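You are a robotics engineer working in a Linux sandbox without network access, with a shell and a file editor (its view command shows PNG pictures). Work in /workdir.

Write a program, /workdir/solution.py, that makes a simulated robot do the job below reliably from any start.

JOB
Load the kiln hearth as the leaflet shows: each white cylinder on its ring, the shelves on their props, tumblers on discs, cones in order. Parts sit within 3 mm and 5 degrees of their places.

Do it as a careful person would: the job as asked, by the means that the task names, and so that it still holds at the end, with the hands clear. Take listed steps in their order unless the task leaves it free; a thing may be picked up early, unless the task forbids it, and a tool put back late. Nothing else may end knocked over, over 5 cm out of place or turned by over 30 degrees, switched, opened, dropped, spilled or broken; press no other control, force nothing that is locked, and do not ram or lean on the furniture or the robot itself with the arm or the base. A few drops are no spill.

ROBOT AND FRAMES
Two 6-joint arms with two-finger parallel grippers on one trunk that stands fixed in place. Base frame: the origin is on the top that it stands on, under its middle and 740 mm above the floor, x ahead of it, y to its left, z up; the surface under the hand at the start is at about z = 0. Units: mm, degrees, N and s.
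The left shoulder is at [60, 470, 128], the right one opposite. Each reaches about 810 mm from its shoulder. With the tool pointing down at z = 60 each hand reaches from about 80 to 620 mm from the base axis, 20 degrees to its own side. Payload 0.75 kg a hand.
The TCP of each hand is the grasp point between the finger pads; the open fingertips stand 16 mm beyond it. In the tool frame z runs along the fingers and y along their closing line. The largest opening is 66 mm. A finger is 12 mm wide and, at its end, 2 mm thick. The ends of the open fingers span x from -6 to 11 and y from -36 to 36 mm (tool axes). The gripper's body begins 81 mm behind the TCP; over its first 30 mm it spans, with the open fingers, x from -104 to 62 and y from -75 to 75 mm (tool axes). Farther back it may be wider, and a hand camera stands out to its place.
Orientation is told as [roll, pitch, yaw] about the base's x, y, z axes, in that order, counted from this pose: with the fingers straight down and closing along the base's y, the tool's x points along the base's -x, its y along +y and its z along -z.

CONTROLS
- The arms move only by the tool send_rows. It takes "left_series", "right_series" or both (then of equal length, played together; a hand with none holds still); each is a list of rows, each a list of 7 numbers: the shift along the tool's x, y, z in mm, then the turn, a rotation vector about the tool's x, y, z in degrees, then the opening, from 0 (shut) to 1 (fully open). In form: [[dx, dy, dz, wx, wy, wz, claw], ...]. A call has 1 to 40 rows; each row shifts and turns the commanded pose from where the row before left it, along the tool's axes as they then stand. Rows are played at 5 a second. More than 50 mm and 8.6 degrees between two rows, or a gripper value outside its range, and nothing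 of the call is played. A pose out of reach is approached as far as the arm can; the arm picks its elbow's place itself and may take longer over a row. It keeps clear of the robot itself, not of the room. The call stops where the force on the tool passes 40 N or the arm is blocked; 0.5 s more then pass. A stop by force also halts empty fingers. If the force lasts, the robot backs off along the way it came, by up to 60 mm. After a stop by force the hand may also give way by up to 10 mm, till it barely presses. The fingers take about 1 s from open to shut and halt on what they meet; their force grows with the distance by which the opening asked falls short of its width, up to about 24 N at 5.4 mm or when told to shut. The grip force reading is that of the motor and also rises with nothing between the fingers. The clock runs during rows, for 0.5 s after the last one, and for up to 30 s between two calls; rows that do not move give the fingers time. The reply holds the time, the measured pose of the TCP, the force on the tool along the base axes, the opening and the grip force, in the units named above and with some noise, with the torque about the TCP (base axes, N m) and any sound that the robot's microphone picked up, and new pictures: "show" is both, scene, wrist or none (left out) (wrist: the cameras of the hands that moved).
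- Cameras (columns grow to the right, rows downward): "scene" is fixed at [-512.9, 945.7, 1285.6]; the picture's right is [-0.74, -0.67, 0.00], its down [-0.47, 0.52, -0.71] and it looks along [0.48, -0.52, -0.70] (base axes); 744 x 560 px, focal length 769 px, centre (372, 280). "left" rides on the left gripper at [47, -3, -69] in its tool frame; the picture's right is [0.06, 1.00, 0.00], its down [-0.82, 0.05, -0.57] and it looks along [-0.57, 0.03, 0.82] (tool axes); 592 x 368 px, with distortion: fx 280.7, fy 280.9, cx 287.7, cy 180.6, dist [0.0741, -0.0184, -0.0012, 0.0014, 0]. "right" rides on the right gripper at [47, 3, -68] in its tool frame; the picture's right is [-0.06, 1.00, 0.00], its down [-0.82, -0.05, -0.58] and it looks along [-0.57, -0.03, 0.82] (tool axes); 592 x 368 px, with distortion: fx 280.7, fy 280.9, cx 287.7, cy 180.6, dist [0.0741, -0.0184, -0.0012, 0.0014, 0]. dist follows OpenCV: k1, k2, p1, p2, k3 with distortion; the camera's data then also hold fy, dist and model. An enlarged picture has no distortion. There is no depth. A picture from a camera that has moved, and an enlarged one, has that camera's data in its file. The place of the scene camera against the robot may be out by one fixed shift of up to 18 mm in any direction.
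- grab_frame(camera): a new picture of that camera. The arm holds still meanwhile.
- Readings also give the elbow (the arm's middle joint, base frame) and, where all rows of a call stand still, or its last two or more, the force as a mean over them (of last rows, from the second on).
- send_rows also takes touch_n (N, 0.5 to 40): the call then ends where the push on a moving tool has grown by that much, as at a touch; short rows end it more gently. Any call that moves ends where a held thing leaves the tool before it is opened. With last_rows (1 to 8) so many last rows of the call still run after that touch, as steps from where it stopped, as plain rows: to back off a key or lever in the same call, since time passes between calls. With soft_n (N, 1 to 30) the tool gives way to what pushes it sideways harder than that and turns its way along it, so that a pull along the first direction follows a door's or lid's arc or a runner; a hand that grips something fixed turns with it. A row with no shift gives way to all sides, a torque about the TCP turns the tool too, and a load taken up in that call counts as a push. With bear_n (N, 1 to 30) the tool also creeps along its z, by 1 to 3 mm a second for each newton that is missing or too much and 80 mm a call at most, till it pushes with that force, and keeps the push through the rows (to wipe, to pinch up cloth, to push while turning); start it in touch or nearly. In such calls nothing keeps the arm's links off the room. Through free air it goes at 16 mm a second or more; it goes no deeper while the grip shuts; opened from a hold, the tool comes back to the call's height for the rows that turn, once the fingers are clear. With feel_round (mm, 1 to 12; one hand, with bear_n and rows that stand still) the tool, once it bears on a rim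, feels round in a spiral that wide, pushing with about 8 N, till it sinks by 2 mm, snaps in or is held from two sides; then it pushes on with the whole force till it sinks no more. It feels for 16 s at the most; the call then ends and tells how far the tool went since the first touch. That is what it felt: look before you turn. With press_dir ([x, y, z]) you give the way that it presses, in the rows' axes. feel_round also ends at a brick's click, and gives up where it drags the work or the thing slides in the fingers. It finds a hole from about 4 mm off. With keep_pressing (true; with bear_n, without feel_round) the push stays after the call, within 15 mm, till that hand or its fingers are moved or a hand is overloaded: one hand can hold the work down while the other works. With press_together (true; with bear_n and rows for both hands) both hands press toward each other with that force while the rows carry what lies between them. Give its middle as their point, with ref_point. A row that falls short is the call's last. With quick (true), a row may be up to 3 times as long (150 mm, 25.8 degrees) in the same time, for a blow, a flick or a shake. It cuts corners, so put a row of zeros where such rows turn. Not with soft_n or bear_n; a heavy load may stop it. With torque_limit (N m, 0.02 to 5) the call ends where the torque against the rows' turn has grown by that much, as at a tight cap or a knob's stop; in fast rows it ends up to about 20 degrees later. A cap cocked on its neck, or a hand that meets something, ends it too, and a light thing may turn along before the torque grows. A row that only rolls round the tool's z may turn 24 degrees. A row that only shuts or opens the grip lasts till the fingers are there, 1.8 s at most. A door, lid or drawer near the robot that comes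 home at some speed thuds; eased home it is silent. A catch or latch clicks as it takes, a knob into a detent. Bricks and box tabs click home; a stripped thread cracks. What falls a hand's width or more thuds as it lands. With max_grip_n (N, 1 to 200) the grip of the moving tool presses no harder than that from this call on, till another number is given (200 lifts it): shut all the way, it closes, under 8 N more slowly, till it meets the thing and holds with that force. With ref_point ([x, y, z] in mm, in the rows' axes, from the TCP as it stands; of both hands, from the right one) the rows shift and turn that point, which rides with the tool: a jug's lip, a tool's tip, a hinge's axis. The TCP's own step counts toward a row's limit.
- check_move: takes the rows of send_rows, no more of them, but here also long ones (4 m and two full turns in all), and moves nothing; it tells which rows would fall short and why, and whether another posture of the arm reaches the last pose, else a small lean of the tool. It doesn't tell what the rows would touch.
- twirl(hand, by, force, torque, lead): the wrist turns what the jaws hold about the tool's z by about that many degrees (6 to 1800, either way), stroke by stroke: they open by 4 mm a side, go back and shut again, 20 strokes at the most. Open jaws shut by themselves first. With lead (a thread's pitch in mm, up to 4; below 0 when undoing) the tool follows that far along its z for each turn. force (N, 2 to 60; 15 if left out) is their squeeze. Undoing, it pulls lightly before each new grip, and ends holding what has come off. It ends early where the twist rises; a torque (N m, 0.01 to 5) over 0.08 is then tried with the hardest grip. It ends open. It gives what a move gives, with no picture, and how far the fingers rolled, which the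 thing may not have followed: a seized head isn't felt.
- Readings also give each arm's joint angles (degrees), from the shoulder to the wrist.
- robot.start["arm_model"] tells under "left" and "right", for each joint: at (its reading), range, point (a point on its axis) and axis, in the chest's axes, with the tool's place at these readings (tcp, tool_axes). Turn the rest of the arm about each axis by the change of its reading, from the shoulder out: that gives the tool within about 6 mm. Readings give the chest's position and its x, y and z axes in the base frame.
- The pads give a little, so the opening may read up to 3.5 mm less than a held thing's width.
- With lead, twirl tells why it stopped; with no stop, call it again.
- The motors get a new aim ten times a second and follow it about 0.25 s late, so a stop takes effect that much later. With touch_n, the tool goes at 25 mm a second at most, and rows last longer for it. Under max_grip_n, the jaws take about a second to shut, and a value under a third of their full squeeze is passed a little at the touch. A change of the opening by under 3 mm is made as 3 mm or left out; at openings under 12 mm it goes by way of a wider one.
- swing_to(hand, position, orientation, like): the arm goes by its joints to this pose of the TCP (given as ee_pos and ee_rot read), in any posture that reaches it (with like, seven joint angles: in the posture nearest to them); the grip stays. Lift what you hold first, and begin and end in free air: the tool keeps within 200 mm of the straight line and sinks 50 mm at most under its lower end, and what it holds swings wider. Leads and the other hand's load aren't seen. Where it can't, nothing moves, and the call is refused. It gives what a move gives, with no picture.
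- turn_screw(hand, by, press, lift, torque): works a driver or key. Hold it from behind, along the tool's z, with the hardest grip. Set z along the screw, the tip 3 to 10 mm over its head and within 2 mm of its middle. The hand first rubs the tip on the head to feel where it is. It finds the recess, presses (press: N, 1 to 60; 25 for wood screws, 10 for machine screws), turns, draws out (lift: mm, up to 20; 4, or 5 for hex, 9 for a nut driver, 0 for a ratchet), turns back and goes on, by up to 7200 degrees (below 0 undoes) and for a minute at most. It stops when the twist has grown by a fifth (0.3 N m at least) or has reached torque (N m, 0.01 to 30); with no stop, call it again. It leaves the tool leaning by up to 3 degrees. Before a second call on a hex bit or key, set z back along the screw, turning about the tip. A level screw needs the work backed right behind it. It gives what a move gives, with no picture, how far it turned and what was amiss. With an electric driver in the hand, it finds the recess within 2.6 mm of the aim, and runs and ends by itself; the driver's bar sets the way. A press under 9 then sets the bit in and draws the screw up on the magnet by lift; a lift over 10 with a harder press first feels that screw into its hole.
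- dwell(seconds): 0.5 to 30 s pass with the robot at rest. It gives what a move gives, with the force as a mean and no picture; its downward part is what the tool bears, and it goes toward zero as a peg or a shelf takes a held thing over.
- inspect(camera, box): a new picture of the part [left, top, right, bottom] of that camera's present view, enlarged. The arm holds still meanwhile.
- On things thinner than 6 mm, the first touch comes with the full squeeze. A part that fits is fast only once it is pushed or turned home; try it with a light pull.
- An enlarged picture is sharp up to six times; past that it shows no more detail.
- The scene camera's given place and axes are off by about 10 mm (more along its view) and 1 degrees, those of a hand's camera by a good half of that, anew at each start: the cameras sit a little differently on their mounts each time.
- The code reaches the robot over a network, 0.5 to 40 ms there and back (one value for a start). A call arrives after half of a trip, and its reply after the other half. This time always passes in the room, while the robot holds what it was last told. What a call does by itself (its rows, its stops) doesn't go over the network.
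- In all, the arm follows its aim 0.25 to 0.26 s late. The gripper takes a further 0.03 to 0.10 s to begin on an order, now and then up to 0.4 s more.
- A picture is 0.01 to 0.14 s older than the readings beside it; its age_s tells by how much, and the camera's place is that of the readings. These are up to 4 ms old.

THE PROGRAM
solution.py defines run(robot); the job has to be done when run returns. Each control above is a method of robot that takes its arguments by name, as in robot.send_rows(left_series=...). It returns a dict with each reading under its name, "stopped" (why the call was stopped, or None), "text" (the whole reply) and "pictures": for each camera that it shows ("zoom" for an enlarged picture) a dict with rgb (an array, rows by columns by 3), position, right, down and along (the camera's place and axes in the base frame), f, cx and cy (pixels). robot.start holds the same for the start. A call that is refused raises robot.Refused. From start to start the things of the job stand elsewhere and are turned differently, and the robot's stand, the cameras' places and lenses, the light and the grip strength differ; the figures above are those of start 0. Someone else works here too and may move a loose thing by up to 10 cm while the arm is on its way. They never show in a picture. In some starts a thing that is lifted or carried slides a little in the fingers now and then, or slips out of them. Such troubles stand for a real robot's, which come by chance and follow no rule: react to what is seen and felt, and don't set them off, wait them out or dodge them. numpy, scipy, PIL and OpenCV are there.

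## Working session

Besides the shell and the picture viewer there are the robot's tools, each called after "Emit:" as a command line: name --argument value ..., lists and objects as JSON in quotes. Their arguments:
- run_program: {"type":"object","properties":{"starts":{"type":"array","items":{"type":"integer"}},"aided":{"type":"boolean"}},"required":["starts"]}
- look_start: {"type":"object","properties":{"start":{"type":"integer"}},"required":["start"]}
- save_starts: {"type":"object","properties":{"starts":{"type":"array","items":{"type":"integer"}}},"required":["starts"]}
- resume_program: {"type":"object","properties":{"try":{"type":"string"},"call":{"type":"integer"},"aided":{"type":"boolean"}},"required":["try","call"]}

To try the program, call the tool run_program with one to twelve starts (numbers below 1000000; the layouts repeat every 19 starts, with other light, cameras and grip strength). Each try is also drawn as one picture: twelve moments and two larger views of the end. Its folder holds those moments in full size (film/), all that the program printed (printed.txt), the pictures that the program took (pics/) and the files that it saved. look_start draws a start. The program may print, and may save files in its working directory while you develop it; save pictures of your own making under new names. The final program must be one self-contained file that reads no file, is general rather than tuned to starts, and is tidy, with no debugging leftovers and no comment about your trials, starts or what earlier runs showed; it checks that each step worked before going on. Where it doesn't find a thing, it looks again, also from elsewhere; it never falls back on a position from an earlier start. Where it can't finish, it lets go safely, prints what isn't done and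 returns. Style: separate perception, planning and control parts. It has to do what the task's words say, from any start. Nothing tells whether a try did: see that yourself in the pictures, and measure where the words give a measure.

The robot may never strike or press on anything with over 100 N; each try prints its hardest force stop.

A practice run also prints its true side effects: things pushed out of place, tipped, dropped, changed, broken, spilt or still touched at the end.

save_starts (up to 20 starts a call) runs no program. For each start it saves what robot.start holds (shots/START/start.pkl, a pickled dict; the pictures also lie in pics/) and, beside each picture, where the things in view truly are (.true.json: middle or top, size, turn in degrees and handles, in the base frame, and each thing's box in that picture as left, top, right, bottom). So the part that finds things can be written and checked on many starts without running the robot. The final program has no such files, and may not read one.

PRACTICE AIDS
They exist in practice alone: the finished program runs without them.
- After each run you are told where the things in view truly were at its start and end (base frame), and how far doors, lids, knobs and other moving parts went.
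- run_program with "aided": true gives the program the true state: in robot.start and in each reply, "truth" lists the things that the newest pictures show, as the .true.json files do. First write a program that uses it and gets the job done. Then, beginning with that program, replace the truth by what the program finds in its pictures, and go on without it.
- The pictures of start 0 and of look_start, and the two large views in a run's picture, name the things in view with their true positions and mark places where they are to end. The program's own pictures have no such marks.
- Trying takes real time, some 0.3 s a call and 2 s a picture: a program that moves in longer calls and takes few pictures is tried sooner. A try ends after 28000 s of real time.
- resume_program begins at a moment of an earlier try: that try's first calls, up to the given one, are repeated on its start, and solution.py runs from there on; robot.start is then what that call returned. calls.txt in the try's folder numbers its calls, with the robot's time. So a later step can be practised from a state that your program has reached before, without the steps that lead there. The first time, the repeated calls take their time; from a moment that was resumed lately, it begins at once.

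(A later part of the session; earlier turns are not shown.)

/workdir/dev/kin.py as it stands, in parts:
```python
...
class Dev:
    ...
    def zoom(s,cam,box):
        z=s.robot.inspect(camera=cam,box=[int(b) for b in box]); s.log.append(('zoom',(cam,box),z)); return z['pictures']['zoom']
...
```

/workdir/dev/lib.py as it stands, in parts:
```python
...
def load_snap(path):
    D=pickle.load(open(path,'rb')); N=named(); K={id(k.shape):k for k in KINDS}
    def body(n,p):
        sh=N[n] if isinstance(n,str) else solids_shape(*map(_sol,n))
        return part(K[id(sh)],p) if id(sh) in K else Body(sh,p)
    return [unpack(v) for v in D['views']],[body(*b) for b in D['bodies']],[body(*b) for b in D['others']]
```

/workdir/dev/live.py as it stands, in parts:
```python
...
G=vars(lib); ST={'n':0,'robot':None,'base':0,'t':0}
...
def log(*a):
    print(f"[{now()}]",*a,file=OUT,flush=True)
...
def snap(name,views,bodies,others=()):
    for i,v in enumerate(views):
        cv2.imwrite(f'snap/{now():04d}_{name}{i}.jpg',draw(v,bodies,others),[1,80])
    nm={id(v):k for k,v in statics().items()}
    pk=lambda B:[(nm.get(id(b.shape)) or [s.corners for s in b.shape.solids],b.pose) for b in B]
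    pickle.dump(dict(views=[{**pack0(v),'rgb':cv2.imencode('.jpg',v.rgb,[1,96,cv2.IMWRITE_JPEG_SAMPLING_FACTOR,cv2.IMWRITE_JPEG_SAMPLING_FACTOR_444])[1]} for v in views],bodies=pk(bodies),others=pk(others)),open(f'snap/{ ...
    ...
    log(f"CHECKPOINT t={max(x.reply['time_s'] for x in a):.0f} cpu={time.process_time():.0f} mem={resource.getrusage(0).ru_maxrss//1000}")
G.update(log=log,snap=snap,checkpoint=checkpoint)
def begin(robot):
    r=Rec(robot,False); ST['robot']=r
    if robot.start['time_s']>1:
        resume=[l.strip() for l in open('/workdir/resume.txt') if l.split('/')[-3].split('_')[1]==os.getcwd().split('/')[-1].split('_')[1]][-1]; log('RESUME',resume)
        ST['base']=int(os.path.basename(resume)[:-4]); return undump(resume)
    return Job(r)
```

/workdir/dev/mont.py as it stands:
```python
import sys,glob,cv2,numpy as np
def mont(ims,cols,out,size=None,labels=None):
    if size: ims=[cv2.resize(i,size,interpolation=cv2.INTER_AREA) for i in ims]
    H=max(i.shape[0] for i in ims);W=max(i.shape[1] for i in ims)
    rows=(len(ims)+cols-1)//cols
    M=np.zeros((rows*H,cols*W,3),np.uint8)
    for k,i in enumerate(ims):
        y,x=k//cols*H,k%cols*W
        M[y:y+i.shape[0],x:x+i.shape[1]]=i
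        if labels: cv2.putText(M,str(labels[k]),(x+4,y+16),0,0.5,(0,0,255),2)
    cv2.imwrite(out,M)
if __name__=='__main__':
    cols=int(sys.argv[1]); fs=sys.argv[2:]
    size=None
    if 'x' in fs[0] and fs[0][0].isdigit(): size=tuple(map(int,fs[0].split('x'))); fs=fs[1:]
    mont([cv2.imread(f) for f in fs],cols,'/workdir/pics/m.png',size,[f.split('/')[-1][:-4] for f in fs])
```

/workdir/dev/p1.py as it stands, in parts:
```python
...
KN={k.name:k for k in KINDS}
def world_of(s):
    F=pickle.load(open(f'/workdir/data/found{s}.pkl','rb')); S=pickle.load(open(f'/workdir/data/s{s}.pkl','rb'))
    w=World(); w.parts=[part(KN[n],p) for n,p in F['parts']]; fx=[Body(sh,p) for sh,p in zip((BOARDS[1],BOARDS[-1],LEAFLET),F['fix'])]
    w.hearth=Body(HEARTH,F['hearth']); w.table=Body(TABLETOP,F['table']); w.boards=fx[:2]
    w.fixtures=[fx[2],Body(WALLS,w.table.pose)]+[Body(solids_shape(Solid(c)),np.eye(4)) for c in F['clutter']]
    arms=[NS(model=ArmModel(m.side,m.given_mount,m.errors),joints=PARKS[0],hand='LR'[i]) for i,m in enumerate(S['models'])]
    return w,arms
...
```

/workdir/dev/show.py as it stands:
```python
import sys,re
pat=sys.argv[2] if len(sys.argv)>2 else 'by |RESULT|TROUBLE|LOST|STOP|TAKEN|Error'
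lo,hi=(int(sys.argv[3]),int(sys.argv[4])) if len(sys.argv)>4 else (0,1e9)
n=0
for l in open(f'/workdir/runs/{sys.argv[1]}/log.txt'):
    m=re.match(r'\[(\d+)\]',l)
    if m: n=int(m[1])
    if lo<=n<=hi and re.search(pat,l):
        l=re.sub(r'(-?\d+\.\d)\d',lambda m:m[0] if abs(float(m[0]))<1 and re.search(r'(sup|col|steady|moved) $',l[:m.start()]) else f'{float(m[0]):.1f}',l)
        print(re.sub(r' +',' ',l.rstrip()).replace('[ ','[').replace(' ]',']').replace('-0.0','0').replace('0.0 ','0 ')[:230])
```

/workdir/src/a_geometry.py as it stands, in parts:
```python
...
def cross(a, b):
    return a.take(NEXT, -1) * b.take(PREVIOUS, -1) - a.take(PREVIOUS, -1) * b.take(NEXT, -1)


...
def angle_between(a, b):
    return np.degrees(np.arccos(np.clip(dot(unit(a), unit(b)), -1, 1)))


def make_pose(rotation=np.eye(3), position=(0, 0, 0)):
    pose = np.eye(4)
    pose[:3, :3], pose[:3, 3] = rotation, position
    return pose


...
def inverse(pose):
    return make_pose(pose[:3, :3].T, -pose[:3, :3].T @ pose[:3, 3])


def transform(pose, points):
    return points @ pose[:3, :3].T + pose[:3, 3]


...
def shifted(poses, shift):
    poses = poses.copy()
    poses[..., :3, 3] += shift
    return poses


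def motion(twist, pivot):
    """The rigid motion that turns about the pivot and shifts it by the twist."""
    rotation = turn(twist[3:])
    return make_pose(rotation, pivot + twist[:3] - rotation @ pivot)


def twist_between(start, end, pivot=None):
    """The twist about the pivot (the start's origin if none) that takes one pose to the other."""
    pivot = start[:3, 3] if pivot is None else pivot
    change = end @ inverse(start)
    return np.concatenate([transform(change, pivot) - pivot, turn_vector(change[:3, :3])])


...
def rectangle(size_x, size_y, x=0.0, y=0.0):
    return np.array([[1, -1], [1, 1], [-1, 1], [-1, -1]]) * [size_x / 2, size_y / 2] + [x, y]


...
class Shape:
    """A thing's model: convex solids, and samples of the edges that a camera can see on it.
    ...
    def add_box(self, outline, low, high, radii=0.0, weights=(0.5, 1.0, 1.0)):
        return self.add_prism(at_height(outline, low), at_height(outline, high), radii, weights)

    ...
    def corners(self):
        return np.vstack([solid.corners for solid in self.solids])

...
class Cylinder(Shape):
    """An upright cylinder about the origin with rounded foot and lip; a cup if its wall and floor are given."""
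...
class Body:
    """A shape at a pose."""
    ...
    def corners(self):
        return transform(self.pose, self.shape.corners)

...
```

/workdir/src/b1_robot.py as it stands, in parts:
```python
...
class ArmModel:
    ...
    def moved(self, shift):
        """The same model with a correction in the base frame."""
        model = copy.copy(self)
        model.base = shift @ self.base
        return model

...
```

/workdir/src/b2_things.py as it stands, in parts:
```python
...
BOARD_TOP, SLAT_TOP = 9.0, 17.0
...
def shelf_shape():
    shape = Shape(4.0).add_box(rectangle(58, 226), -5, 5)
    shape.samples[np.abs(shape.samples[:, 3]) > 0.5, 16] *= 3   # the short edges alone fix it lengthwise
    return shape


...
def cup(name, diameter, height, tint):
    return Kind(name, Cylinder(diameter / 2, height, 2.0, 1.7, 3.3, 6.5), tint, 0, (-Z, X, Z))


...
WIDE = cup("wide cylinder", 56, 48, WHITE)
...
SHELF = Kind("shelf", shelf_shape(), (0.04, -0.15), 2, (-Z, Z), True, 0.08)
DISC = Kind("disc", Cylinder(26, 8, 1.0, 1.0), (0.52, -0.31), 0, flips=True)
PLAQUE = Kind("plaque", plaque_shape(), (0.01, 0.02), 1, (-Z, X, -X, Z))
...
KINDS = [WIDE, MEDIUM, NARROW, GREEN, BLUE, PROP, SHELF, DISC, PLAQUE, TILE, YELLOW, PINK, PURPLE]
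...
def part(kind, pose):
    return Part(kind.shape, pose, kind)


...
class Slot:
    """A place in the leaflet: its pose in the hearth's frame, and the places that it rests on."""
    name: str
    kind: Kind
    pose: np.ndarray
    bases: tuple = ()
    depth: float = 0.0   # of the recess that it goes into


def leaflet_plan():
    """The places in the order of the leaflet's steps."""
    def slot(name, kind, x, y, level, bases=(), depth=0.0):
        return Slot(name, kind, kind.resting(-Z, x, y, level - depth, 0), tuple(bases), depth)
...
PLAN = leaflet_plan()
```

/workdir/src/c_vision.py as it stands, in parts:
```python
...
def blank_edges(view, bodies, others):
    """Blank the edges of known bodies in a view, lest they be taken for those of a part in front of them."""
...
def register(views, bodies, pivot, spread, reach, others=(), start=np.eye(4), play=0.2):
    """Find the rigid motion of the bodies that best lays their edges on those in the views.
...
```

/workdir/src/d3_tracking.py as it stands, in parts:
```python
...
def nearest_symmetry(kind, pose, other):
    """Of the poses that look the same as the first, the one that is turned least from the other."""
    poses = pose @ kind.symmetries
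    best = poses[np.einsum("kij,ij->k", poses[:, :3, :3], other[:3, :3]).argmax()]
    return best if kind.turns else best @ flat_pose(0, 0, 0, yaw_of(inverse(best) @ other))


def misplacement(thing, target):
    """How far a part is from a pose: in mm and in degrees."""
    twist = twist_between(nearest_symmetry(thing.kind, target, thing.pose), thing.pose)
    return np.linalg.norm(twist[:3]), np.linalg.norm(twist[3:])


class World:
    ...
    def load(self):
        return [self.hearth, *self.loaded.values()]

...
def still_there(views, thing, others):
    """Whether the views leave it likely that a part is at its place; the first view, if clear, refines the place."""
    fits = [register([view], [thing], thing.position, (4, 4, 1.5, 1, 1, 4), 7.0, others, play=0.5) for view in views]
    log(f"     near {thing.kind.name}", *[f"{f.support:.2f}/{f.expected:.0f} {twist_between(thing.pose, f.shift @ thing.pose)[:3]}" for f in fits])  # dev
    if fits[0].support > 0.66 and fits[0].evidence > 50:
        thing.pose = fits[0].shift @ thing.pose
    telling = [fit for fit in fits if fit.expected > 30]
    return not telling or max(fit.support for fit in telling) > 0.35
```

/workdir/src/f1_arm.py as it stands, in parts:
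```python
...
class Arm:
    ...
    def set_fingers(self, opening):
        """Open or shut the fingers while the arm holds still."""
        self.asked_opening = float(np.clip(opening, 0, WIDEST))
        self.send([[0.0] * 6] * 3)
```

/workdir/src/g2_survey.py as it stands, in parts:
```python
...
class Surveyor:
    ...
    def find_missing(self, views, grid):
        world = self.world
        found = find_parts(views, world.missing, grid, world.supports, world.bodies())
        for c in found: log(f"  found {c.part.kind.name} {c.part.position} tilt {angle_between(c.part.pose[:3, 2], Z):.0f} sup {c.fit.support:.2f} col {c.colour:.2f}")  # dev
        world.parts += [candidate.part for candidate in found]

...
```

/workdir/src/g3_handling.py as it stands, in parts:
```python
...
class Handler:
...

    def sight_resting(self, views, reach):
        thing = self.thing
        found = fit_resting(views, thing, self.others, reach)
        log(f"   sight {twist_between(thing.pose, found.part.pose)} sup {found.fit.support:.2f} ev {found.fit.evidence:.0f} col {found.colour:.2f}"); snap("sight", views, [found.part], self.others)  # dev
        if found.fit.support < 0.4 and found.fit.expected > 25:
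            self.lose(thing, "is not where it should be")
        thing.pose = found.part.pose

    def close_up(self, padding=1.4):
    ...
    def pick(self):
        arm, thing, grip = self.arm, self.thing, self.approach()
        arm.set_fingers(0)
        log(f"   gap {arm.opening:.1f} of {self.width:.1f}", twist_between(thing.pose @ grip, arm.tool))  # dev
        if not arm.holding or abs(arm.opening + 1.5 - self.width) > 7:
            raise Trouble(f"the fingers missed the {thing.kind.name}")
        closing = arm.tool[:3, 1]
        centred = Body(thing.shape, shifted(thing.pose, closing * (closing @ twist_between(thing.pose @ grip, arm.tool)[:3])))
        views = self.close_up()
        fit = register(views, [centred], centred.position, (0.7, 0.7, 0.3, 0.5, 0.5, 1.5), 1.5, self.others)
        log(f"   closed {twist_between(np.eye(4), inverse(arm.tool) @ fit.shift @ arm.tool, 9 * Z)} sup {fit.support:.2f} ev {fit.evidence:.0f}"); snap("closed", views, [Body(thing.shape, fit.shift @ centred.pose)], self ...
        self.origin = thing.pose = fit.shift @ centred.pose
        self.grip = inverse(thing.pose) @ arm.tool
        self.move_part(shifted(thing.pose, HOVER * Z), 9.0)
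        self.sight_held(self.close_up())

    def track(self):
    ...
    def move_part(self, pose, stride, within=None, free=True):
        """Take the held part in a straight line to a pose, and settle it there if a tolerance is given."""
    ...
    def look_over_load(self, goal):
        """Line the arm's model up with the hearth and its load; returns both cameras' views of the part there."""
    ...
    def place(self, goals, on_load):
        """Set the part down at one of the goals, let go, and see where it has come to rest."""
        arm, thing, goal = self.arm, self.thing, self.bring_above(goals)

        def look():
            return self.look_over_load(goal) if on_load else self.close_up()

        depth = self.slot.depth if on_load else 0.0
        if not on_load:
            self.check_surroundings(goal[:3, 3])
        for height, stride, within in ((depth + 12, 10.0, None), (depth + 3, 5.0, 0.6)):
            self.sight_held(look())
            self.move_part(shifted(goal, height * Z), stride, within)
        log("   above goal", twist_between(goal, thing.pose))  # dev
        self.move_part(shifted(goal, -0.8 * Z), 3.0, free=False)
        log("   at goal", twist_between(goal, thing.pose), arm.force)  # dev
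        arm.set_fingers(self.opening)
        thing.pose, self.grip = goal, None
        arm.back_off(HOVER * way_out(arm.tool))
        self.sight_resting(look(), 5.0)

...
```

View /workdir/pics/m.png

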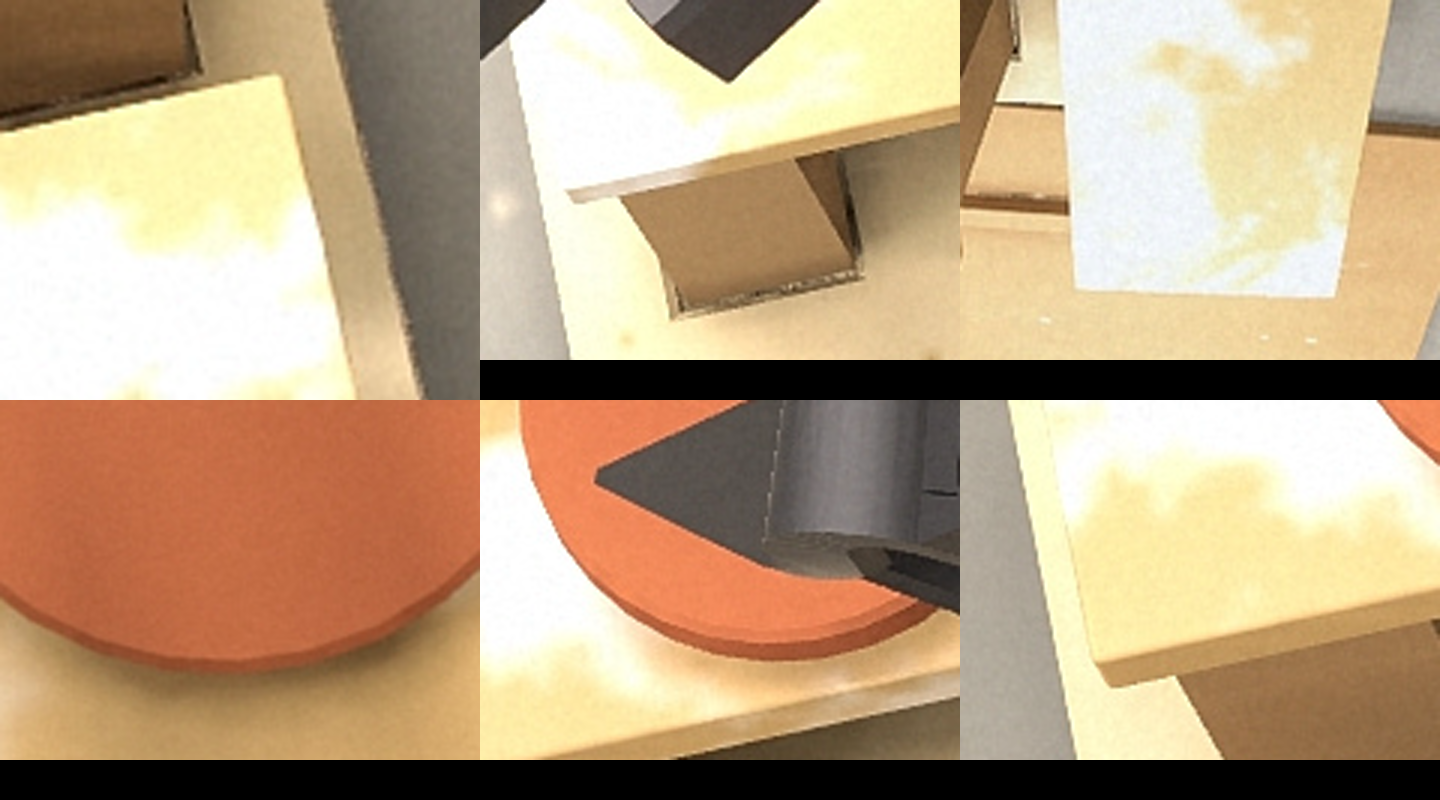

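```bash
cd /workdir && cat > dev/z3.py <<'E'
from lib import *
import re
def cases(kind,runs):
    out=[]
    for run in runs:
      for f in sorted(glob.glob(f'/workdir/runs/{run}/snap/*_sight.pkl')):
        V,B,O=load_snap(f); b=B[0]
        if b.kind is not kind: continue
        low=b.corners[:,2].min(); lv=min([0,9,17,46,41,116,126,134,140,132],key=lambda l:abs(l-low))
        for v in V: blank_edges(v,[o for o in O if (isinstance(o,Part) or o.shape is HEARTH) and np.linalg.norm(o.position-b.position)<200],[])
        for v in V: out.append((f[-14:-10],v,shifted(b.pose,(lv-low)*Z),O))
    return out
def test(C,shape):
    o=[]
    for n,v,p,O in C:
        r=register([v],[Body(shape,p)],p[:3,3],(3,3,3,.3,.3,2),2.5,O)
        o.append((twist_between(p,r.shift@p)[2],r.support,r.evidence))
    return np.array(o)
if __name__=='__main__':
    runs=['018_start16']
    C=cases(SHELF,runs)
    for r in (0,1,1.6,2.2):
        s=Shape(4.0).add_box(rectangle(58,226),-5,5,(r,0,r)); o=test(C,s); print('shelf',r,o[:,0],o[:,1].mean())
    C=cases(DISC,runs)
    for R,l in ((26,1),(25.9,1),(25.9,1.5),(25.8,1.5),(26,2)):
        o=test(C,Cylinder(R,8,l,l)); print('disc',R,l,o[:,0],o[:,1].mean())
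    for k,d,h in ((WIDE,56,48),(MEDIUM,46,54),(NARROW,36,60)):
        C=cases(k,runs)
        for dr,lip,wall,floor in ((0,1.7,3.3,6.5),(0,1.5,3,5),(.1,1.5,3,5),(.1,1.5,3,3),(.1,1.5,3,4),(.1,1.5,3,6),(.1,1.5,3,8),(.1,1,3,5),(.2,1.5,3,5)):
            o=test(C,Cylinder(d/2-dr,h,2,lip,wall,floor)); print(k.name,dr,lip,wall,floor,o[:,0],f'{o[:,1].mean():.2f}')
E
cd dev && python3 z3.py
```

```text
shelf 0 [-2.08 -2.11 -1.55 -3.8  -2.74 -1.55 -1.67 -1.32 -2.6  -1.1 ] 0.8698711987397706
shelf 1 [-1.17 -1.23 -0.73 -2.99 -1.17 -0.67 -0.78 -0.56 -1.67 -0.07] 0.8762193643528418
shelf 1.6 [-0.62 -0.7  -0.24 -2.53 -0.03 -0.13 -0.27 -0.05 -1.2   0.22] 0.8710585327273884
shelf 2.2 [-0.08 -0.17  0.26 -2.05  0.32  0.4   0.25  0.44 -0.68  0.44] 0.8637964623053918
disc 26 1 [-1.3  -1.07 -0.77 -1.43 -1.18] 0.904114383084216
disc 25.9 1 [-0.56 -0.52 -0.42 -0.85 -1.  ] 0.9064625607047466
disc 25.9 1.5 [-0.1  -0.09 -0.01 -0.41  0.3 ] 0.9049931164721683
disc 25.8 1.5 [0.64 0.46 0.32 0.18 0.77] 0.9067690419727988
disc 26 2 [-0.4  -0.17  0.05 -0.53  0.67] 0.9085839236581743
wide cylinder 0 1.7 3.3 6.5 [-0.02 -0.05 -0.34 -0.92 -0.69] 0.65
wide cylinder 0 1.5 3 5 [-0.24 -0.26 -0.51 -1.07 -0.76] 0.62
wide cylinder 0.1 1.5 3 5 [ 0.43  0.24 -0.23 -0.6  -0.54] 0.62
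wide cylinder 0.1 1.5 3 3 [ 0.58  0.24 -0.21 -0.63 -0.54] 0.58
wide cylinder 0.1 1.5 3 4 [ 0.51  0.25 -0.22 -0.62 -0.54] 0.60
wide cylinder 0.1 1.5 3 6 [ 0.43  0.15 -0.24 -0.79 -0.54] 0.63
wide cylinder 0.1 1.5 3 8 [ 0.42  0.18 -0.27 -1.04 -0.54] 0.59
wide cylinder 0.1 1 3 5 [-0.01 -0.21 -0.64 -1.09 -0.64] 0.62
wide cylinder 0.2 1.5 3 5 [ 1.11  0.72  0.06 -0.15 -0.25] 0.61
medium cylinder 0 1.7 3.3 6.5 [-0.46 -0.53 -0.69 -1.29  0.04] 0.58
medium cylinder 0 1.5 3 5 [-0.68 -0.71 -0.75 -1.51 -0.01] 0.58
medium cylinder 0.1 1.5 3 5 [ 0.08 -0.27 -0.47 -0.92 -0.01] 0.57
medium cylinder 0.1 1.5 3 3 [ 0.11 -0.24 -0.5  -0.94  0.01] 0.53
medium cylinder 0.1 1.5 3 4 [ 0.11 -0.22 -0.51 -0.93 -0.01] 0.56
medium cylinder 0.1 1.5 3 6 [ 0.1  -0.36 -0.48 -0.99 -0.07] 0.59
medium cylinder 0.1 1.5 3 8 [ 0.09 -0.4  -0.55 -1.13  0.15] 0.56
medium cylinder 0.1 1 3 5 [-0.34 -0.63 -0.92 -1.37 -0.04] 0.57
medium cylinder 0.2 1.5 3 5 [ 0.88  0.28 -0.18 -0.37  0.15] 0.56
narrow cylinder 0 1.7 3.3 6.5 [ 0.19  0.05 -0.49 -1.18  0.03] 0.58
narrow cylinder 0 1.5 3 5 [-0.01 -0.16 -0.65 -1.39  0.03] 0.58
narrow cylinder 0.1 1.5 3 5 [ 0.98  0.59 -0.18 -0.54  0.  ] 0.56
narrow cylinder 0.1 1.5 3 3 [ 1.07  0.73 -0.19 -0.6   0.  ] 0.53
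narrow cylinder 0.1 1.5 3 4 [ 0.99  0.68 -0.18 -0.55  0.  ] 0.55
narrow cylinder 0.1 1.5 3 6 [ 0.99  0.51 -0.24 -0.75  0.  ] 0.56
narrow cylinder 0.1 1.5 3 8 [ 1.03  0.6  -0.27 -0.83  0.  ] 0.52
narrow cylinder 0.1 1 3 5 [ 0.45  0.08 -0.64 -1.    0.  ] 0.56
narrow cylinder 0.2 1.5 3 5 [1.88 1.23 0.26 0.17 0.  ] 0.56
```

```bash
cd /workdir && python3 dev/show.py 018_start16 '.' 107 211 | grep -v near; ls runs/018_start16/snap | grep -E '^01(3|4|7).*jpg' | tr '\n' ' '
```

```text
[107] CHECKPOINT t=132 cpu=1 mem=125
[107] narrow cylinder: narrow cylinder at [512.0 -345.5 39.5] by right tilt 30 cost 2.8 final True to [332.5 77.5 76.]
[109] sight [0.8 -0.1 -0.3 0.2 0.2 -0.1] sup 0.72 ev 56 col 0.87
[113] sight [-0.3 0.1 -0.1 0 0.2 -0.1] sup 0.73 ev 57 col 0.88
[115] settled after 2 [0.3 0.4 -1.4 0.1 -0.1 0]
[117] sight [0.1 -0.1 -0.4 -0.3 0.1 0.2] sup 0.73 ev 57 col 0.89
[119] settled after 2 [-0.1 -0.2 1.5 -0.1 -0.3 -0.1]
[120] at grasp [0.5 -0.2 0.2 0 0 -0.1]
[121] gap 33.9 of 36.0 [0.6 -0. 0.3 0. -0.1 -0.1]
[122] closed [0 0.8 0 0.8 -0.3 0.5] sup 0.66 ev 46
[124] held steady 0.17/12 moved 0.67/46 [-1.9 0 2.5 -0.4 1.4 -0.8] TAKEN
[126] held steady 0.10/7 moved 0.54/37 [-1.9 0.1 2.9 -0.1 1.4 -0.2] TAKEN
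[128] drift [-0.2 -0.1 -0.3 0.1 0 -0.1] sup 0.79 ev 317
[129] held steady 0.45/46 moved 0.43/45 [-0.2 0.1 0.5 0 -0.1 0.0]
[132] drift [0.2 0 -0.1 0 0.1 0] sup 0.79 ev 212
[133] held steady 0.50/48 moved 0.50/49 [-0.2 0.1 0.4 0.1 -0.1 0.1]
[136] settled after 2 [-0.6 0.2 -0.4 0 -0.1 -0.]
[136] above goal [-0.5 0.2 2.6 0 -0.1 -0.]
[137] at goal [-0.9 0.7 0.2 0 0 0.1] [0.9 2. 1.5]
[141] drift [0 0.1 -0.1 0 0 0.0] sup 0.80 ev 313
[142] sight [0.2 1.7 -1.0 -0.2 0 0.1] sup 0.71 ev 55 col 0.95
[142] RESULT narrow cylinder 2.0 mm 0.2 deg
[142] CHECKPOINT t=171 cpu=3 mem=158
[142] wide cylinder: wide cylinder at [499.2 -251.4 33.9] by right tilt 30 cost 2.9 final True to [420.6 42.3 70.]
[144] sight [-0.3 -0.2 -0.8 -0.4 0.1 0.2] sup 0.78 ev 101 col 0.91
[148] sight [-0.2 -0.1 -0.1 0.1 -0.1 0] sup 0.75 ev 97 col 0.88
[150] settled after 2 [0.6 -1.3 -0.2 -0.1 0.1 -0.4]
[152] sight [0.2 0.1 -0.2 0 -0.4 0.1] sup 0.73 ev 94 col 0.90
[153] settled after 1 [0.1 -0.4 0.6 0.1 -0.2 -0.1]
[154] at grasp [0.7 -0.1 0.4 -0.1 -0.1 -0.1]
[155] gap 55.0 of 56.0 [0.2 0.3 0.2 0 0 -0.1]
[156] closed [-0.1 0.8 -0.3 0.1 0 0.1] sup 0.69 ev 89
[158] held steady 0.69/89 moved 0.69/89 [0 0 0.1 0 0.1 0.1]
[160] held steady 0.59/77 moved 0.65/84 [-0.2 0 0.2 0.4 -0.6 0.9]
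[162] drift [0 0.2 0.5 0.1 -0.5 0.1] sup 0.72 ev 313
[163] held steady 0.52/90 moved 0.55/95 [-0.2 -0.1 0.3 0.2 -0.9 0.5]
[166] drift [-0.1 0 -0.3 0 0.4 0] sup 0.77 ev 163
[167] held steady 0.54/91 moved 0.57/96 [-0.1 -0.1 0.1 0.3 0.1 0.6]
[172] settled after 4 [0.1 -0.1 -1.0 0 0 -0.1]
[172] above goal [0.1 -0.1 2.0 0 0 -0.1]
[173] at goal [0.5 -0.1 -0.2 0.1 -0.2 0.0] [1.8 2.6 -1.]
[177] drift [0.1 -0.1 -0.1 0.1 -0.1 -0.1] sup 0.76 ev 333
[178] sight [1.8 0.7 -0.6 -0.4 0.1 -1.2] sup 0.59 ev 97 col 0.91
[178] RESULT wide cylinder 2.0 mm 0.4 deg
[178] CHECKPOINT t=207 cpu=5 mem=166
[178] medium cylinder: medium cylinder at [443.5 -407.2 31.9] by right tilt 2 cost 1.6 final True to [336.6 3.6 73.]
[180] sight [-0.1 0.3 0.3 -0.6 0 1.4] sup 0.72 ev 66 col 0.81
[184] sight [0.1 0.1 -0.1 -0.1 0 -0.7] sup 0.72 ev 74 col 0.82
[185] settled after 1 [-0.2 -0.2 -0.3 0.1 0.2 -0.]
[187] sight [-0.2 0 -0.1 0.3 0 1.1] sup 0.64 ev 64 col 0.83
[189] settled after 2 [0.4 0.4 0.6 0.1 -0.1 0.1]
[190] at grasp [-0.9 -0.1 -0.3 0 0.1 0.1]
[191] gap 45.1 of 46.0 [-0.8 -0.1 -0.2 0 0.1 0.1]
[192] closed [-0.1 -0.6 0 0.1 -0.2 0.3] sup 0.55 ev 55
[194] held steady 0.53/52 moved 0.51/54 [1.2 0. -0.9 -0.3 6.3 -0.4]
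[197] held steady 0.39/39 moved 0.62/64 [0.8 0.1 -0.6 0.1 -0.6 0.1] TAKEN
[199] drift [0.1 -0.2 -0.3 0.2 0 0] sup 0.82 ev 354
[200] held steady 0.52/68 moved 0.54/69 [0 0 0.1 0.2 0.6 0.3]
[203] drift [-0.2 0 0.1 -0.1 0 0] sup 0.78 ev 209
[204] held steady 0.50/66 moved 0.52/66 [0.1 0 0 0.1 0.7 0.3]
[205] settled after 0 [-0.2 -0.3 -0.1 -0.1 0 0]
[205] above goal [-0.2 -0.3 2.9 -0.1 0 0]
[206] at goal [-0.3 0.5 0.3 0.1 0 0.1] [6.7 9.5 1.2]
[210] drift [0.5 0.2 0.2 0.1 0 -0.] sup 0.76 ev 358
[211] sight [0.3 1.8 -1.0 -0.7 -0.2 3.2] sup 0.57 ev 74 col 0.95
[211] RESULT medium cylinder 2.1 mm 0.7 deg
[211] CHECKPOINT t=249 cpu=8 mem=166
[211] rear right prop: prop at [297.9 253.2 43.4] by left tilt 40 cost 4.7 final True to [425.8 -51.6 78.5]
0132_drift0.jpg 0133_held0.jpg 0133_held1.jpg 0141_drift0.jpg 0142_sight0.jpg 0142_sight1.jpg 0144_sight0.jpg 0148_sight0.jpg 0177_drift0.jpg 0178_sight0.jpg 0178_sight1.jpg 
```

```bash
cd /workdir && S=runs/018_start16/snap; python3 dev/mont.py 3 592x400 $S/0156_closed0.jpg $S/0167_held0.jpg $S/0178_sight0.jpg $S/0204_held0.jpg $S/0211_sight0.jpg $S/0167_held1.jpg
```

```text
(no output)
```

View /workdir/pics/m.png

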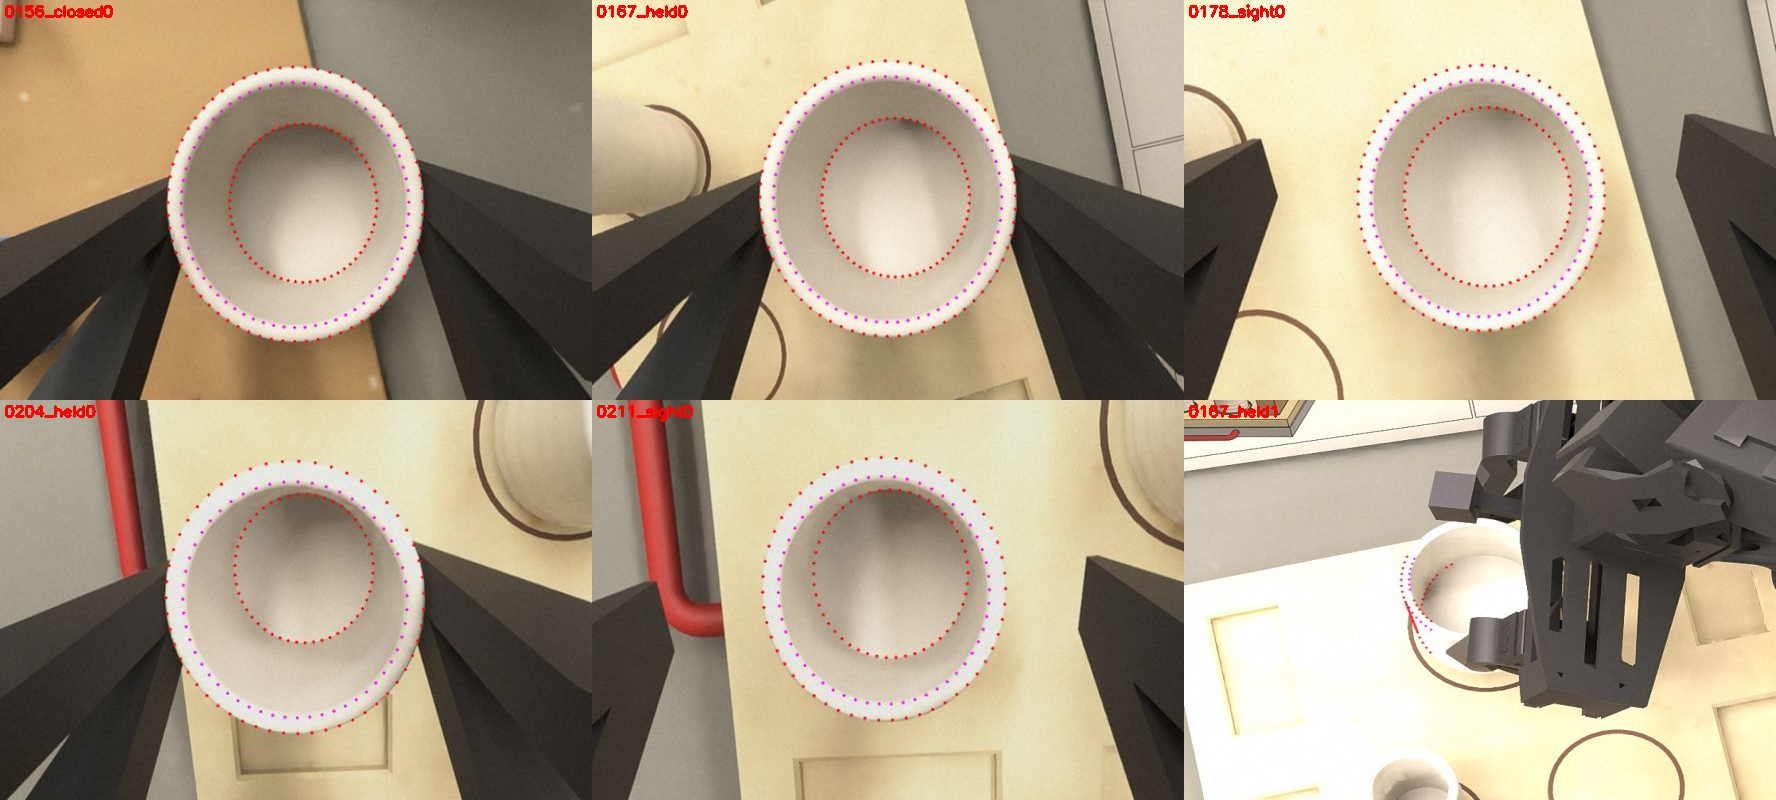

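```bash
cd /workdir/dev && cat > z4.py <<'E'
from z3 import *
runs=['018_start16']
CC=[(cases(k,runs),d,h) for k,d,h in ((WIDE,56,48),(MEDIUM,46,54),(NARROW,36,60))]
for foot,lip,wall,floor in ((2,1.7,3.3,6.5),(2,1.7,3.6,6.5),(2,1.7,3.9,6.5),(2,2,4,6.5),(2,2,4,5),(2,2,4,4),(2,2,3.6,6),(2,1.5,3.6,6),(2,1.7,3.6,5.5),(2,1.7,3.6,4.5),(2,1.7,3.6,7.5)):
    o=[test(C,Cylinder(d/2,h,foot,lip,wall,floor))[:4] for C,d,h in CC]; print(foot,lip,wall,floor,np.array([x[:,1].mean() for x in o]),np.mean(o,0)[:,0])
E
python3 z4.py
```

```text
2 1.7 3.3 6.5 [0.71 0.66 0.7 ] [-0.1  -0.17 -0.5  -1.13]
2 1.7 3.6 6.5 [0.7  0.65 0.68] [-0.11 -0.25 -0.51 -1.14]
2 1.7 3.9 6.5 [0.63 0.59 0.65] [ 0.06 -0.11 -0.41 -1.08]
2 2 4 6.5 [0.6  0.58 0.61] [ 0.34  0.16 -0.18 -0.87]
2 2 4 5 [0.57 0.57 0.59] [ 0.31  0.1  -0.19 -0.89]
2 2 4 4 [0.56 0.57 0.59] [ 0.28  0.1  -0.19 -0.9 ]
2 2 3.6 6 [0.69 0.64 0.68] [ 0.18  0.05 -0.25 -0.91]
2 1.5 3.6 6 [0.69 0.64 0.68] [-0.26 -0.33 -0.66 -1.29]
2 1.7 3.6 5.5 [0.68 0.63 0.67] [-0.12 -0.21 -0.5  -1.14]
2 1.7 3.6 4.5 [0.65 0.61 0.66] [-0.12 -0.25 -0.5  -1.15]
2 1.7 3.6 7.5 [0.74 0.66 0.69] [-0.09 -0.23 -0.52 -1.14]
```

```bash
cd /workdir && python3 - <<'E'
import re
def sub(f,a,b,n=1):
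    s=open(f).read(); assert s.count(a)>=1,(f,a); open(f,'w').write(s.replace(a,b) if n==0 else s.replace(a,b,n))
f='src/b2_things.py'
sub(f,'add_box(rectangle(58, 226), -5, 5)','add_box(rectangle(58, 226), -5, 5, (1.6, 0, 1.6))')
sub(f,'Cylinder(26, 8, 1.0, 1.0)','Cylinder(26, 8, 1.9, 1.9)')
sub(f,'height, 2.0, 1.7, 3.3, 6.5)','height, 2.0, 1.8, 3.4, 7.0)')
sub(f,'''    depth: float = 0.0   # of the recess that it goes into
''','''    depth: float = 0.0   # of the recess that it goes into

    @property
    def level(self):
        return transform(self.pose, self.kind.shape.corners)[:, 2].min()
''')
s=open(f).read()+'''LEVELS = {kind: np.array([0, BOARD_TOP, SLAT_TOP, *(slot.level for slot in PLAN if slot.kind in (kind, WIDE, DISC))])
          for kind in KINDS}
'''
open(f,'w').write(s)
f='src/d3_tracking.py'
sub(f,'''def misplacement(''','''def seated(thing):
    """A resting part's pose, rid of the slight tilt and the slight gap to a level that only measuring gave it."""
    pose, axis = thing.pose, thing.pose[:3, 2] * np.sign(thing.pose[2, 2])
    if angle_between(axis, Z) < 2.2:
        pose = motion(np.concatenate([np.zeros(3), np.degrees(cross(axis, Z))]), thing.position) @ pose
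    gap = min(LEVELS[thing.kind] - transform(pose, thing.shape.corners)[:, 2].min(), key=abs)
    return shifted(pose, gap * Z) if abs(gap) < 4 else pose


def misplacement(''')
sub(f,'''        thing.pose = fits[0].shift @ thing.pose
''','''        thing.pose = seated(part(thing.kind, fits[0].shift @ thing.pose))
''')
sub('src/g2_survey.py','world.parts += [candidate.part for candidate in found]','world.parts += [part(candidate.part.kind, seated(candidate.part)) for candidate in found]')
f='src/g3_handling.py'
sub(f,'''    def sight_resting(self, views, reach):
        thing = self.thing
''','''    def sight_resting(self, views, reach):
        """Measure the part; as the level that it rests on is known, an error of height is the arm's."""
        arm, thing = self.arm, self.thing
''')
sub(f,'''        thing.pose = found.part.pose
''','''        thing.pose = seated(found.part)
        arm.model = arm.model.moved(make_pose(position=thing.position - found.part.position))
''')
sub(f,'''        self.move_part(shifted(thing.pose, HOVER * Z), 9.0)
''','''        self.move_part(shifted(thing.pose, HOVER * Z), 9.0)
        arm.model = self.calibrated
''')
sub(f,'''        arm.set_fingers(self.opening)
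        thing.pose, self.grip = goal, None
''','''        probe(self, goal, "shut")  # dev
        arm.set_fingers(self.opening)
        probe(self, goal, "open")  # dev
        thing.pose, self.grip = goal, None
''')
sub('dev/p1.py',"w.parts=[part(KN[n],p) for n,p in F['parts']]","w.parts=[part(KN[n],seated(part(KN[n],p))) for n,p in F['parts']]")
sub('dev/live.py','G.update(log=log,','''def probe(h,goal,label):
    if not ST.get('probe'): return
    m=h.arm.model; t0=h.arm.tool; V=h.look_over_load(goal); t=part(h.thing.kind,h.thing.pose); top=transform(goal,Z*t.shape.corners[:,2].max())
    out=[]
    for lean in (0.05,3):
        f=register(V[:1],[t],top,(3,3,3,lean,lean,2),2.5,h.others); out+=[twist_between(nearest_symmetry(t.kind,goal,t.pose),f.shift@t.pose,top),f'{f.support:.2f}']
    log('   PROBE',label,'top',*out,'tool',twist_between(goal@h.grip,t0)[:3],h.arm.force); snap(label,V,[Body(t.shape,f.shift@t.pose)],h.others); h.arm.model=m
G.update(probe=probe,log=log,''')
E
cat > solution.py <<'E'
import sys; sys.path.insert(0,'/workdir/dev')
from live import *
def run(robot):
    job=begin(robot); ST['probe']=1
    for p in job.world.parts: p.pose=seated(p)
    try:
        for slot in PLAN[:3]: job.load(slot)
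    except Exception:
        log(traceback.format_exc()); print(traceback.format_exc()[-200:])
    print('loaded',len(job.world.loaded))
E
cat resume.txt
```

```text
/workdir/runs/015_start16/ck/107.pkl
```

Emit:
resume_program --try "015_start16" --call 107

```text
start 16: the program ran to its end; ended at 248 s after 121 calls; force stops 0; side effects: none; picture: runs/019_start16/film.png
truly, at the start (base frame, mm): kiln hearth middle [356.0, 36.0, 23.0], turned -87.0 degrees; shelf prop middle [293.0, 250.0, 47.0], turned -142.0 degrees; shelf prop middle [161.0, 336.0, 38.0], turned 56.0 degrees; shelf prop middle [205.0, 129.0, 38.0], turned 17.0 degrees; shelf prop middle [251.0, 340.0, 47.0], turned 52.0 degrees; narrow porcelain cylinder middle [503.0, -350.0, 39.0], turned -57.0 degrees; medium porcelain cylinder middle [434.0, -411.0, 32.0], turned -85.0 degrees; wide porcelain cylinder middle [490.0, -256.0, 33.0], turned 48.0 degrees; kiln shelf middle [462.0, 325.0, 22.0], turned -90.0 degrees; firing disc middle [94.0, -190.0, 4.0], turned 135.0 degrees; dipped tumbler middle [337.0, -194.0, 35.0], turned -7.0 degrees; kiln shelf middle [372.0, 325.0, 22.0], turned -90.0 degrees; firing disc middle [309.0, -464.0, 4.0], turned 116.0 degrees; dipped tumbler middle [382.0, -262.0, 35.0], turned -90.0 degrees; cone plaque middle [254.0, -215.0, 16.0], turned 86.0 degrees; witness cone middle [191.0, -466.0, 30.0], turned -169.0 degrees
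truly, at the end (base frame, mm): kiln hearth middle [356.0, 36.0, 23.0], turned -87.0 degrees; shelf prop middle [293.0, 250.0, 47.0], turned -142.0 degrees; shelf prop middle [161.0, 336.0, 38.0], turned 56.0 degrees; shelf prop middle [205.0, 129.0, 38.0], turned 17.0 degrees; shelf prop middle [251.0, 340.0, 47.0], turned 52.0 degrees; narrow porcelain cylinder middle [328.0, 75.0, 76.0], turned -26.0 degrees; medium porcelain cylinder middle [330.0, 1.0, 73.0], turned 93.0 degrees; wide porcelain cylinder middle [415.0, 39.0, 70.0], turned 47.0 degrees; kiln shelf middle [462.0, 325.0, 22.0], turned -90.0 degrees; firing disc middle [94.0, -190.0, 4.0], turned 135.0 degrees; dipped tumbler middle [337.0, -194.0, 35.0], turned -7.0 degrees; kiln shelf middle [372.0, 325.0, 22.0], turned -90.0 degrees; firing disc middle [309.0, -464.0, 4.0], turned 116.0 degrees; dipped tumbler middle [382.0, -262.0, 35.0], turned -90.0 degrees; cone plaque middle [254.0, -215.0, 16.0], turned 86.0 degrees; witness cone middle [428.0, -320.0, 39.0], turned -180.0 degrees
loaded 3
```

```bash
cd /workdir && python3 dev/show.py 019_start16 'PROBE|at goal|RESULT|TAKEN|sight' | grep -B1 -A3 -E 'at goal'
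```

```text
[117] sight [0.1 -0.1 -0.5 -0.3 0.4 0] sup 0.74 ev 57 col 0.89
[140] at goal [0.1 -0.1 1.5 0 -0.1 0.1] [-2.5 -4.4 -3.]
[143] PROBE shut top [1.0 0.7 1.5 0 -0.1 0] 0.6 [0.9 0.7 1.4 -0.1 -0.2 0.] 0.6 tool [0.1 -0.1 1.5] [-2.5 -4.4 -3.]
[147] PROBE open top [0.8 0.9 -0.7 0 -0.1 0.0] 0.6 [0.7 1.0 -0.7 -0.5 -0.4 0.] 0.6 tool [0.1 -0.3 1.5] [-0.4 -0.1 -0.2]
[151] sight [1.1 0.7 -1.0 -0.2 -0.2 2.8] sup 0.64 ev 72 col 0.96
--
[159] sight [0.1 -0.4 0.2 -0.1 -0.3 0] sup 0.74 ev 94 col 0.90
[178] at goal [-0.6 0.6 -0.1 0.2 0.1 0] [0. 0.8 -1.4]
[181] PROBE shut top [0.7 0.9 0.2 0.2 0.1 0] 0.7 [0.8 1.0 0.1 -0.1 0.7 0] 0.7 tool [-0.5 0.6 -0.1] [0. 0.8 -1.4]
[185] PROBE open top [0.5 0.9 -0.2 0.2 0.1 0.] 0.7 [0.5 1.0 -0.2 -0.7 0 0] 0.7 tool [-0.6 0.7 0.0] [8.7 9.3 3.]
[189] sight [0.7 0.8 -0.7 -0.6 -0.1 2.9] sup 0.64 ev 107 col 0.93
--
[199] sight [-0.2 0.1 0.1 0.2 0 1.8] sup 0.65 ev 66 col 0.83
[217] at goal [-0.8 -0.6 -0.2 0 0 0.1] [-4.4 -5.8 -3.3]
[220] PROBE shut top [0.4 0.2 0.2 0 0 0.] 0.6 [0.5 0.2 0.2 -0.2 0.2 0.] 0.6 tool [-0.8 -0.6 -0.2] [-4.4 -5.8 -3.3]
[224] PROBE open top [0.1 0.8 -0.5 0 0 0.] 0.6 [0.1 1.0 -0.5 -1.2 0.1 0] 0.6 tool [-1.1 -0.5 -0.2] [4.1 5.9 1.7]
[228] sight [0.1 0.5 -0.8 -0.8 -0.2 0.0] sup 0.67 ev 64 col 0.95
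```

```bash
cd /workdir && python3 dev/show.py 019_start16 'PROBE|goal|RESULT|held|drift' 124 228 | cut -c1-150
```

```text
[124] held steady 0.65/49 moved 0.66/49 [-0.1 0 0.3 0.1 -0.4 0.3]
[126] held steady 0.55/41 moved 0.58/43 [-0.2 0.1 0.4 0 -0.3 0.0]
[128] drift [0.1 0 -0.6 0 0.1 0] sup 0.84 ev 317
[129] held steady 0.50/57 moved 0.53/60 [-0.2 0.2 0.2 0.1 -0.2 0.3]
[132] drift [-0.1 0 0.5 0 0.1 0] sup 0.80 ev 204
[133] held steady 0.53/57 moved 0.56/60 [-0.1 0.2 0 0 0.1 0.1]
[139] above goal [-0.1 0.4 2.2 0.1 0 -0.2]
[140] at goal [0.1 -0.1 1.5 0 -0.1 0.1] [-2.5 -4.4 -3.]
[142] drift [0.2 -0.4 0 0 0.1 0] sup 0.77 ev 173
[143] PROBE shut top [1.0 0.7 1.5 0 -0.1 0] 0.6 [0.9 0.7 1.4 -0.1 -0.2 0.] 0.6 tool [0.1 -0.1 1.5] [-2.5 -4.4 -3.]
[146] drift [0.1 -0.4 0 0 0.1 0] sup 0.79 ev 188
[147] PROBE open top [0.8 0.9 -0.7 0 -0.1 0.0] 0.6 [0.7 1.0 -0.7 -0.5 -0.4 0.] 0.6 tool [0.1 -0.3 1.5] [-0.4 -0.1 -0.2]
[150] drift [0 -0.2 -0.3 0 0 0.0] sup 0.82 ev 310
[151] RESULT narrow cylinder 1.3 mm 0 deg
[165] held steady 0.68/87 moved 0.68/87 [0 -0. 0.1 0 0 0]
[167] held steady 0.64/82 moved 0.70/89 [-0.1 -0. 0.2 0.3 -0.7 0.8]
[169] drift [0 0.3 0.1 0.1 -0.3 0.0] sup 0.72 ev 322
[170] held steady 0.56/96 moved 0.58/100 [-0.1 0 0.2 0.3 0.1 0.6]
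[173] drift [-0.1 -0.5 -0.2 0 0.2 0] sup 0.76 ev 169
[174] held steady 0.60/103 moved 0.63/107 [-0.1 0 0.1 0.2 0.2 0.6]
[177] above goal [0.2 -0.4 2.7 0 -0.1 0]
[178] at goal [-0.6 0.6 -0.1 0.2 0.1 0] [0. 0.8 -1.4]
[180] drift [0.1 0.2 0 0.1 0.1 -0.1] sup 0.82 ev 132
[181] PROBE shut top [0.7 0.9 0.2 0.2 0.1 0] 0.7 [0.8 1.0 0.1 -0.1 0.7 0] 0.7 tool [-0.5 0.6 -0.1] [0. 0.8 -1.4]
[184] drift [0.1 0.2 0 0 0.2 0] sup 0.84 ev 164
[185] PROBE open top [0.5 0.9 -0.2 0.2 0.1 0.] 0.7 [0.5 1.0 -0.2 -0.7 0 0] 0.7 tool [-0.6 0.7 0.0] [8.7 9.3 3.]
[188] drift [-0.1 0.2 0. 0 -0.1 0] sup 0.78 ev 355
[189] RESULT wide cylinder 1.1 mm 0 deg
[205] held steady 0.63/63 moved 0.64/64 [0.1 0 -0.1 -0.1 0.2 -0.1]
[208] held steady 0.62/62 moved 0.61/61 [-0.1 0 0.1 0 -0.3 0.1]
[210] drift [0.2 -0.1 -0.5 0 0 0] sup 0.82 ev 365
[211] held steady 0.54/69 moved 0.55/71 [0 0 0.1 0 0.3 0.1]
[214] drift [-0.2 0.1 0.5 0.1 -0.3 0.] sup 0.82 ev 214
[215] held steady 0.53/69 moved 0.55/71 [0.1 0 0 0.3 0.3 0.5]
[216] above goal [0 0.4 3.4 0.2 0 0.1]
[217] at goal [-0.8 -0.6 -0.2 0 0 0.1] [-4.4 -5.8 -3.3]
[219] drift [-0.1 -0.3 -0.1 0 -0.1 0] sup 0.85 ev 187
[220] PROBE shut top [0.4 0.2 0.2 0 0 0.] 0.6 [0.5 0.2 0.2 -0.2 0.2 0.] 0.6 tool [-0.8 -0.6 -0.2] [-4.4 -5.8 -3.3]
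[223] drift [-0.1 -0.4 0 0.1 0 0.0] sup 0.85 ev 212
[224] PROBE open top [0.1 0.8 -0.5 0 0 0.] 0.6 [0.1 1.0 -0.5 -1.2 0.1 0] 0.6 tool [-1.1 -0.5 -0.2] [4.1 5.9 1.7]
[227] drift [0.2 -0.1 -0.4 0 0.3 -0.] sup 0.78 ev 364
[228] RESULT medium cylinder 0.5 mm 0 deg
```

```bash
cd /workdir/dev && cat > z5.py <<'E'
from lib import *
for n in ['0163_closed','0165_held','0167_held','0170_held','0174_held','0181_shut','0185_open']:
    V,B,O=load_snap(f'/workdir/runs/019_start16/snap/{n}.pkl'); v=V[0]; b=B[0]; top=transform(b.pose,24*Z)
    f=register([v],[b],top,(3,3,3,.05,.05,2),2.5,O)
    print(n,transform(inverse(v.pose),top),transform(inverse(v.pose),transform(f.shift,top)),f.support,v.focal,v.centre)
E
python3 z5.py; cd ..; python3 - <<'E'
import sys; sys.path.insert(0,'dev')
import json,glob
fs=sorted(glob.glob('runs/019_start16/pics/*zoom.json'))
print(len(fs)); print(open(fs[20]).read()[:700])
E
```

```text
0163_closed [-3.19 -5.75 73.76] [-3.19 -5.75 73.76] 0.7128909966176384 340.2 [303.1 212.1]
0165_held [-3.19 -5.76 73.76] [-3.2  -5.79 73.79] 0.6873797812538781 343.4 [308.1 214.1]
0167_held [-3.18 -5.75 73.77] [-3.13 -5.74 73.96] 0.6677994316364154 342.3 [308.  213.4]
0170_held [-3.17 -5.74 73.77] [-3.12 -5.73 73.93] 0.6610959136926527 342.3 [308.  213.4]
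0174_held [-3.16 -5.72 73.78] [-3.18 -5.69 73.92] 0.6546322806945647 342.3 [307.5 213.4]
0181_shut [-3.14 -5.78 73.93] [-3.14 -5.78 73.92] 0.6782228822035856 342.3 [307.5 213.4]
0185_open [-3.27 -5.85 74.38] [-3.27 -5.86 74.38] 0.7039339080933291 343.4 [307.  214.1]
70
{"position": [-65.2, -6.1, 1435.9], "right": [-0.1658, -0.9862, 0.0], "down": [-0.96, 0.1614, -0.229], "along": [0.2258, -0.038, -0.9734], "f": 4615.8, "cx": 846.0, "cy": 319.0, "age_s": 0.039}
```

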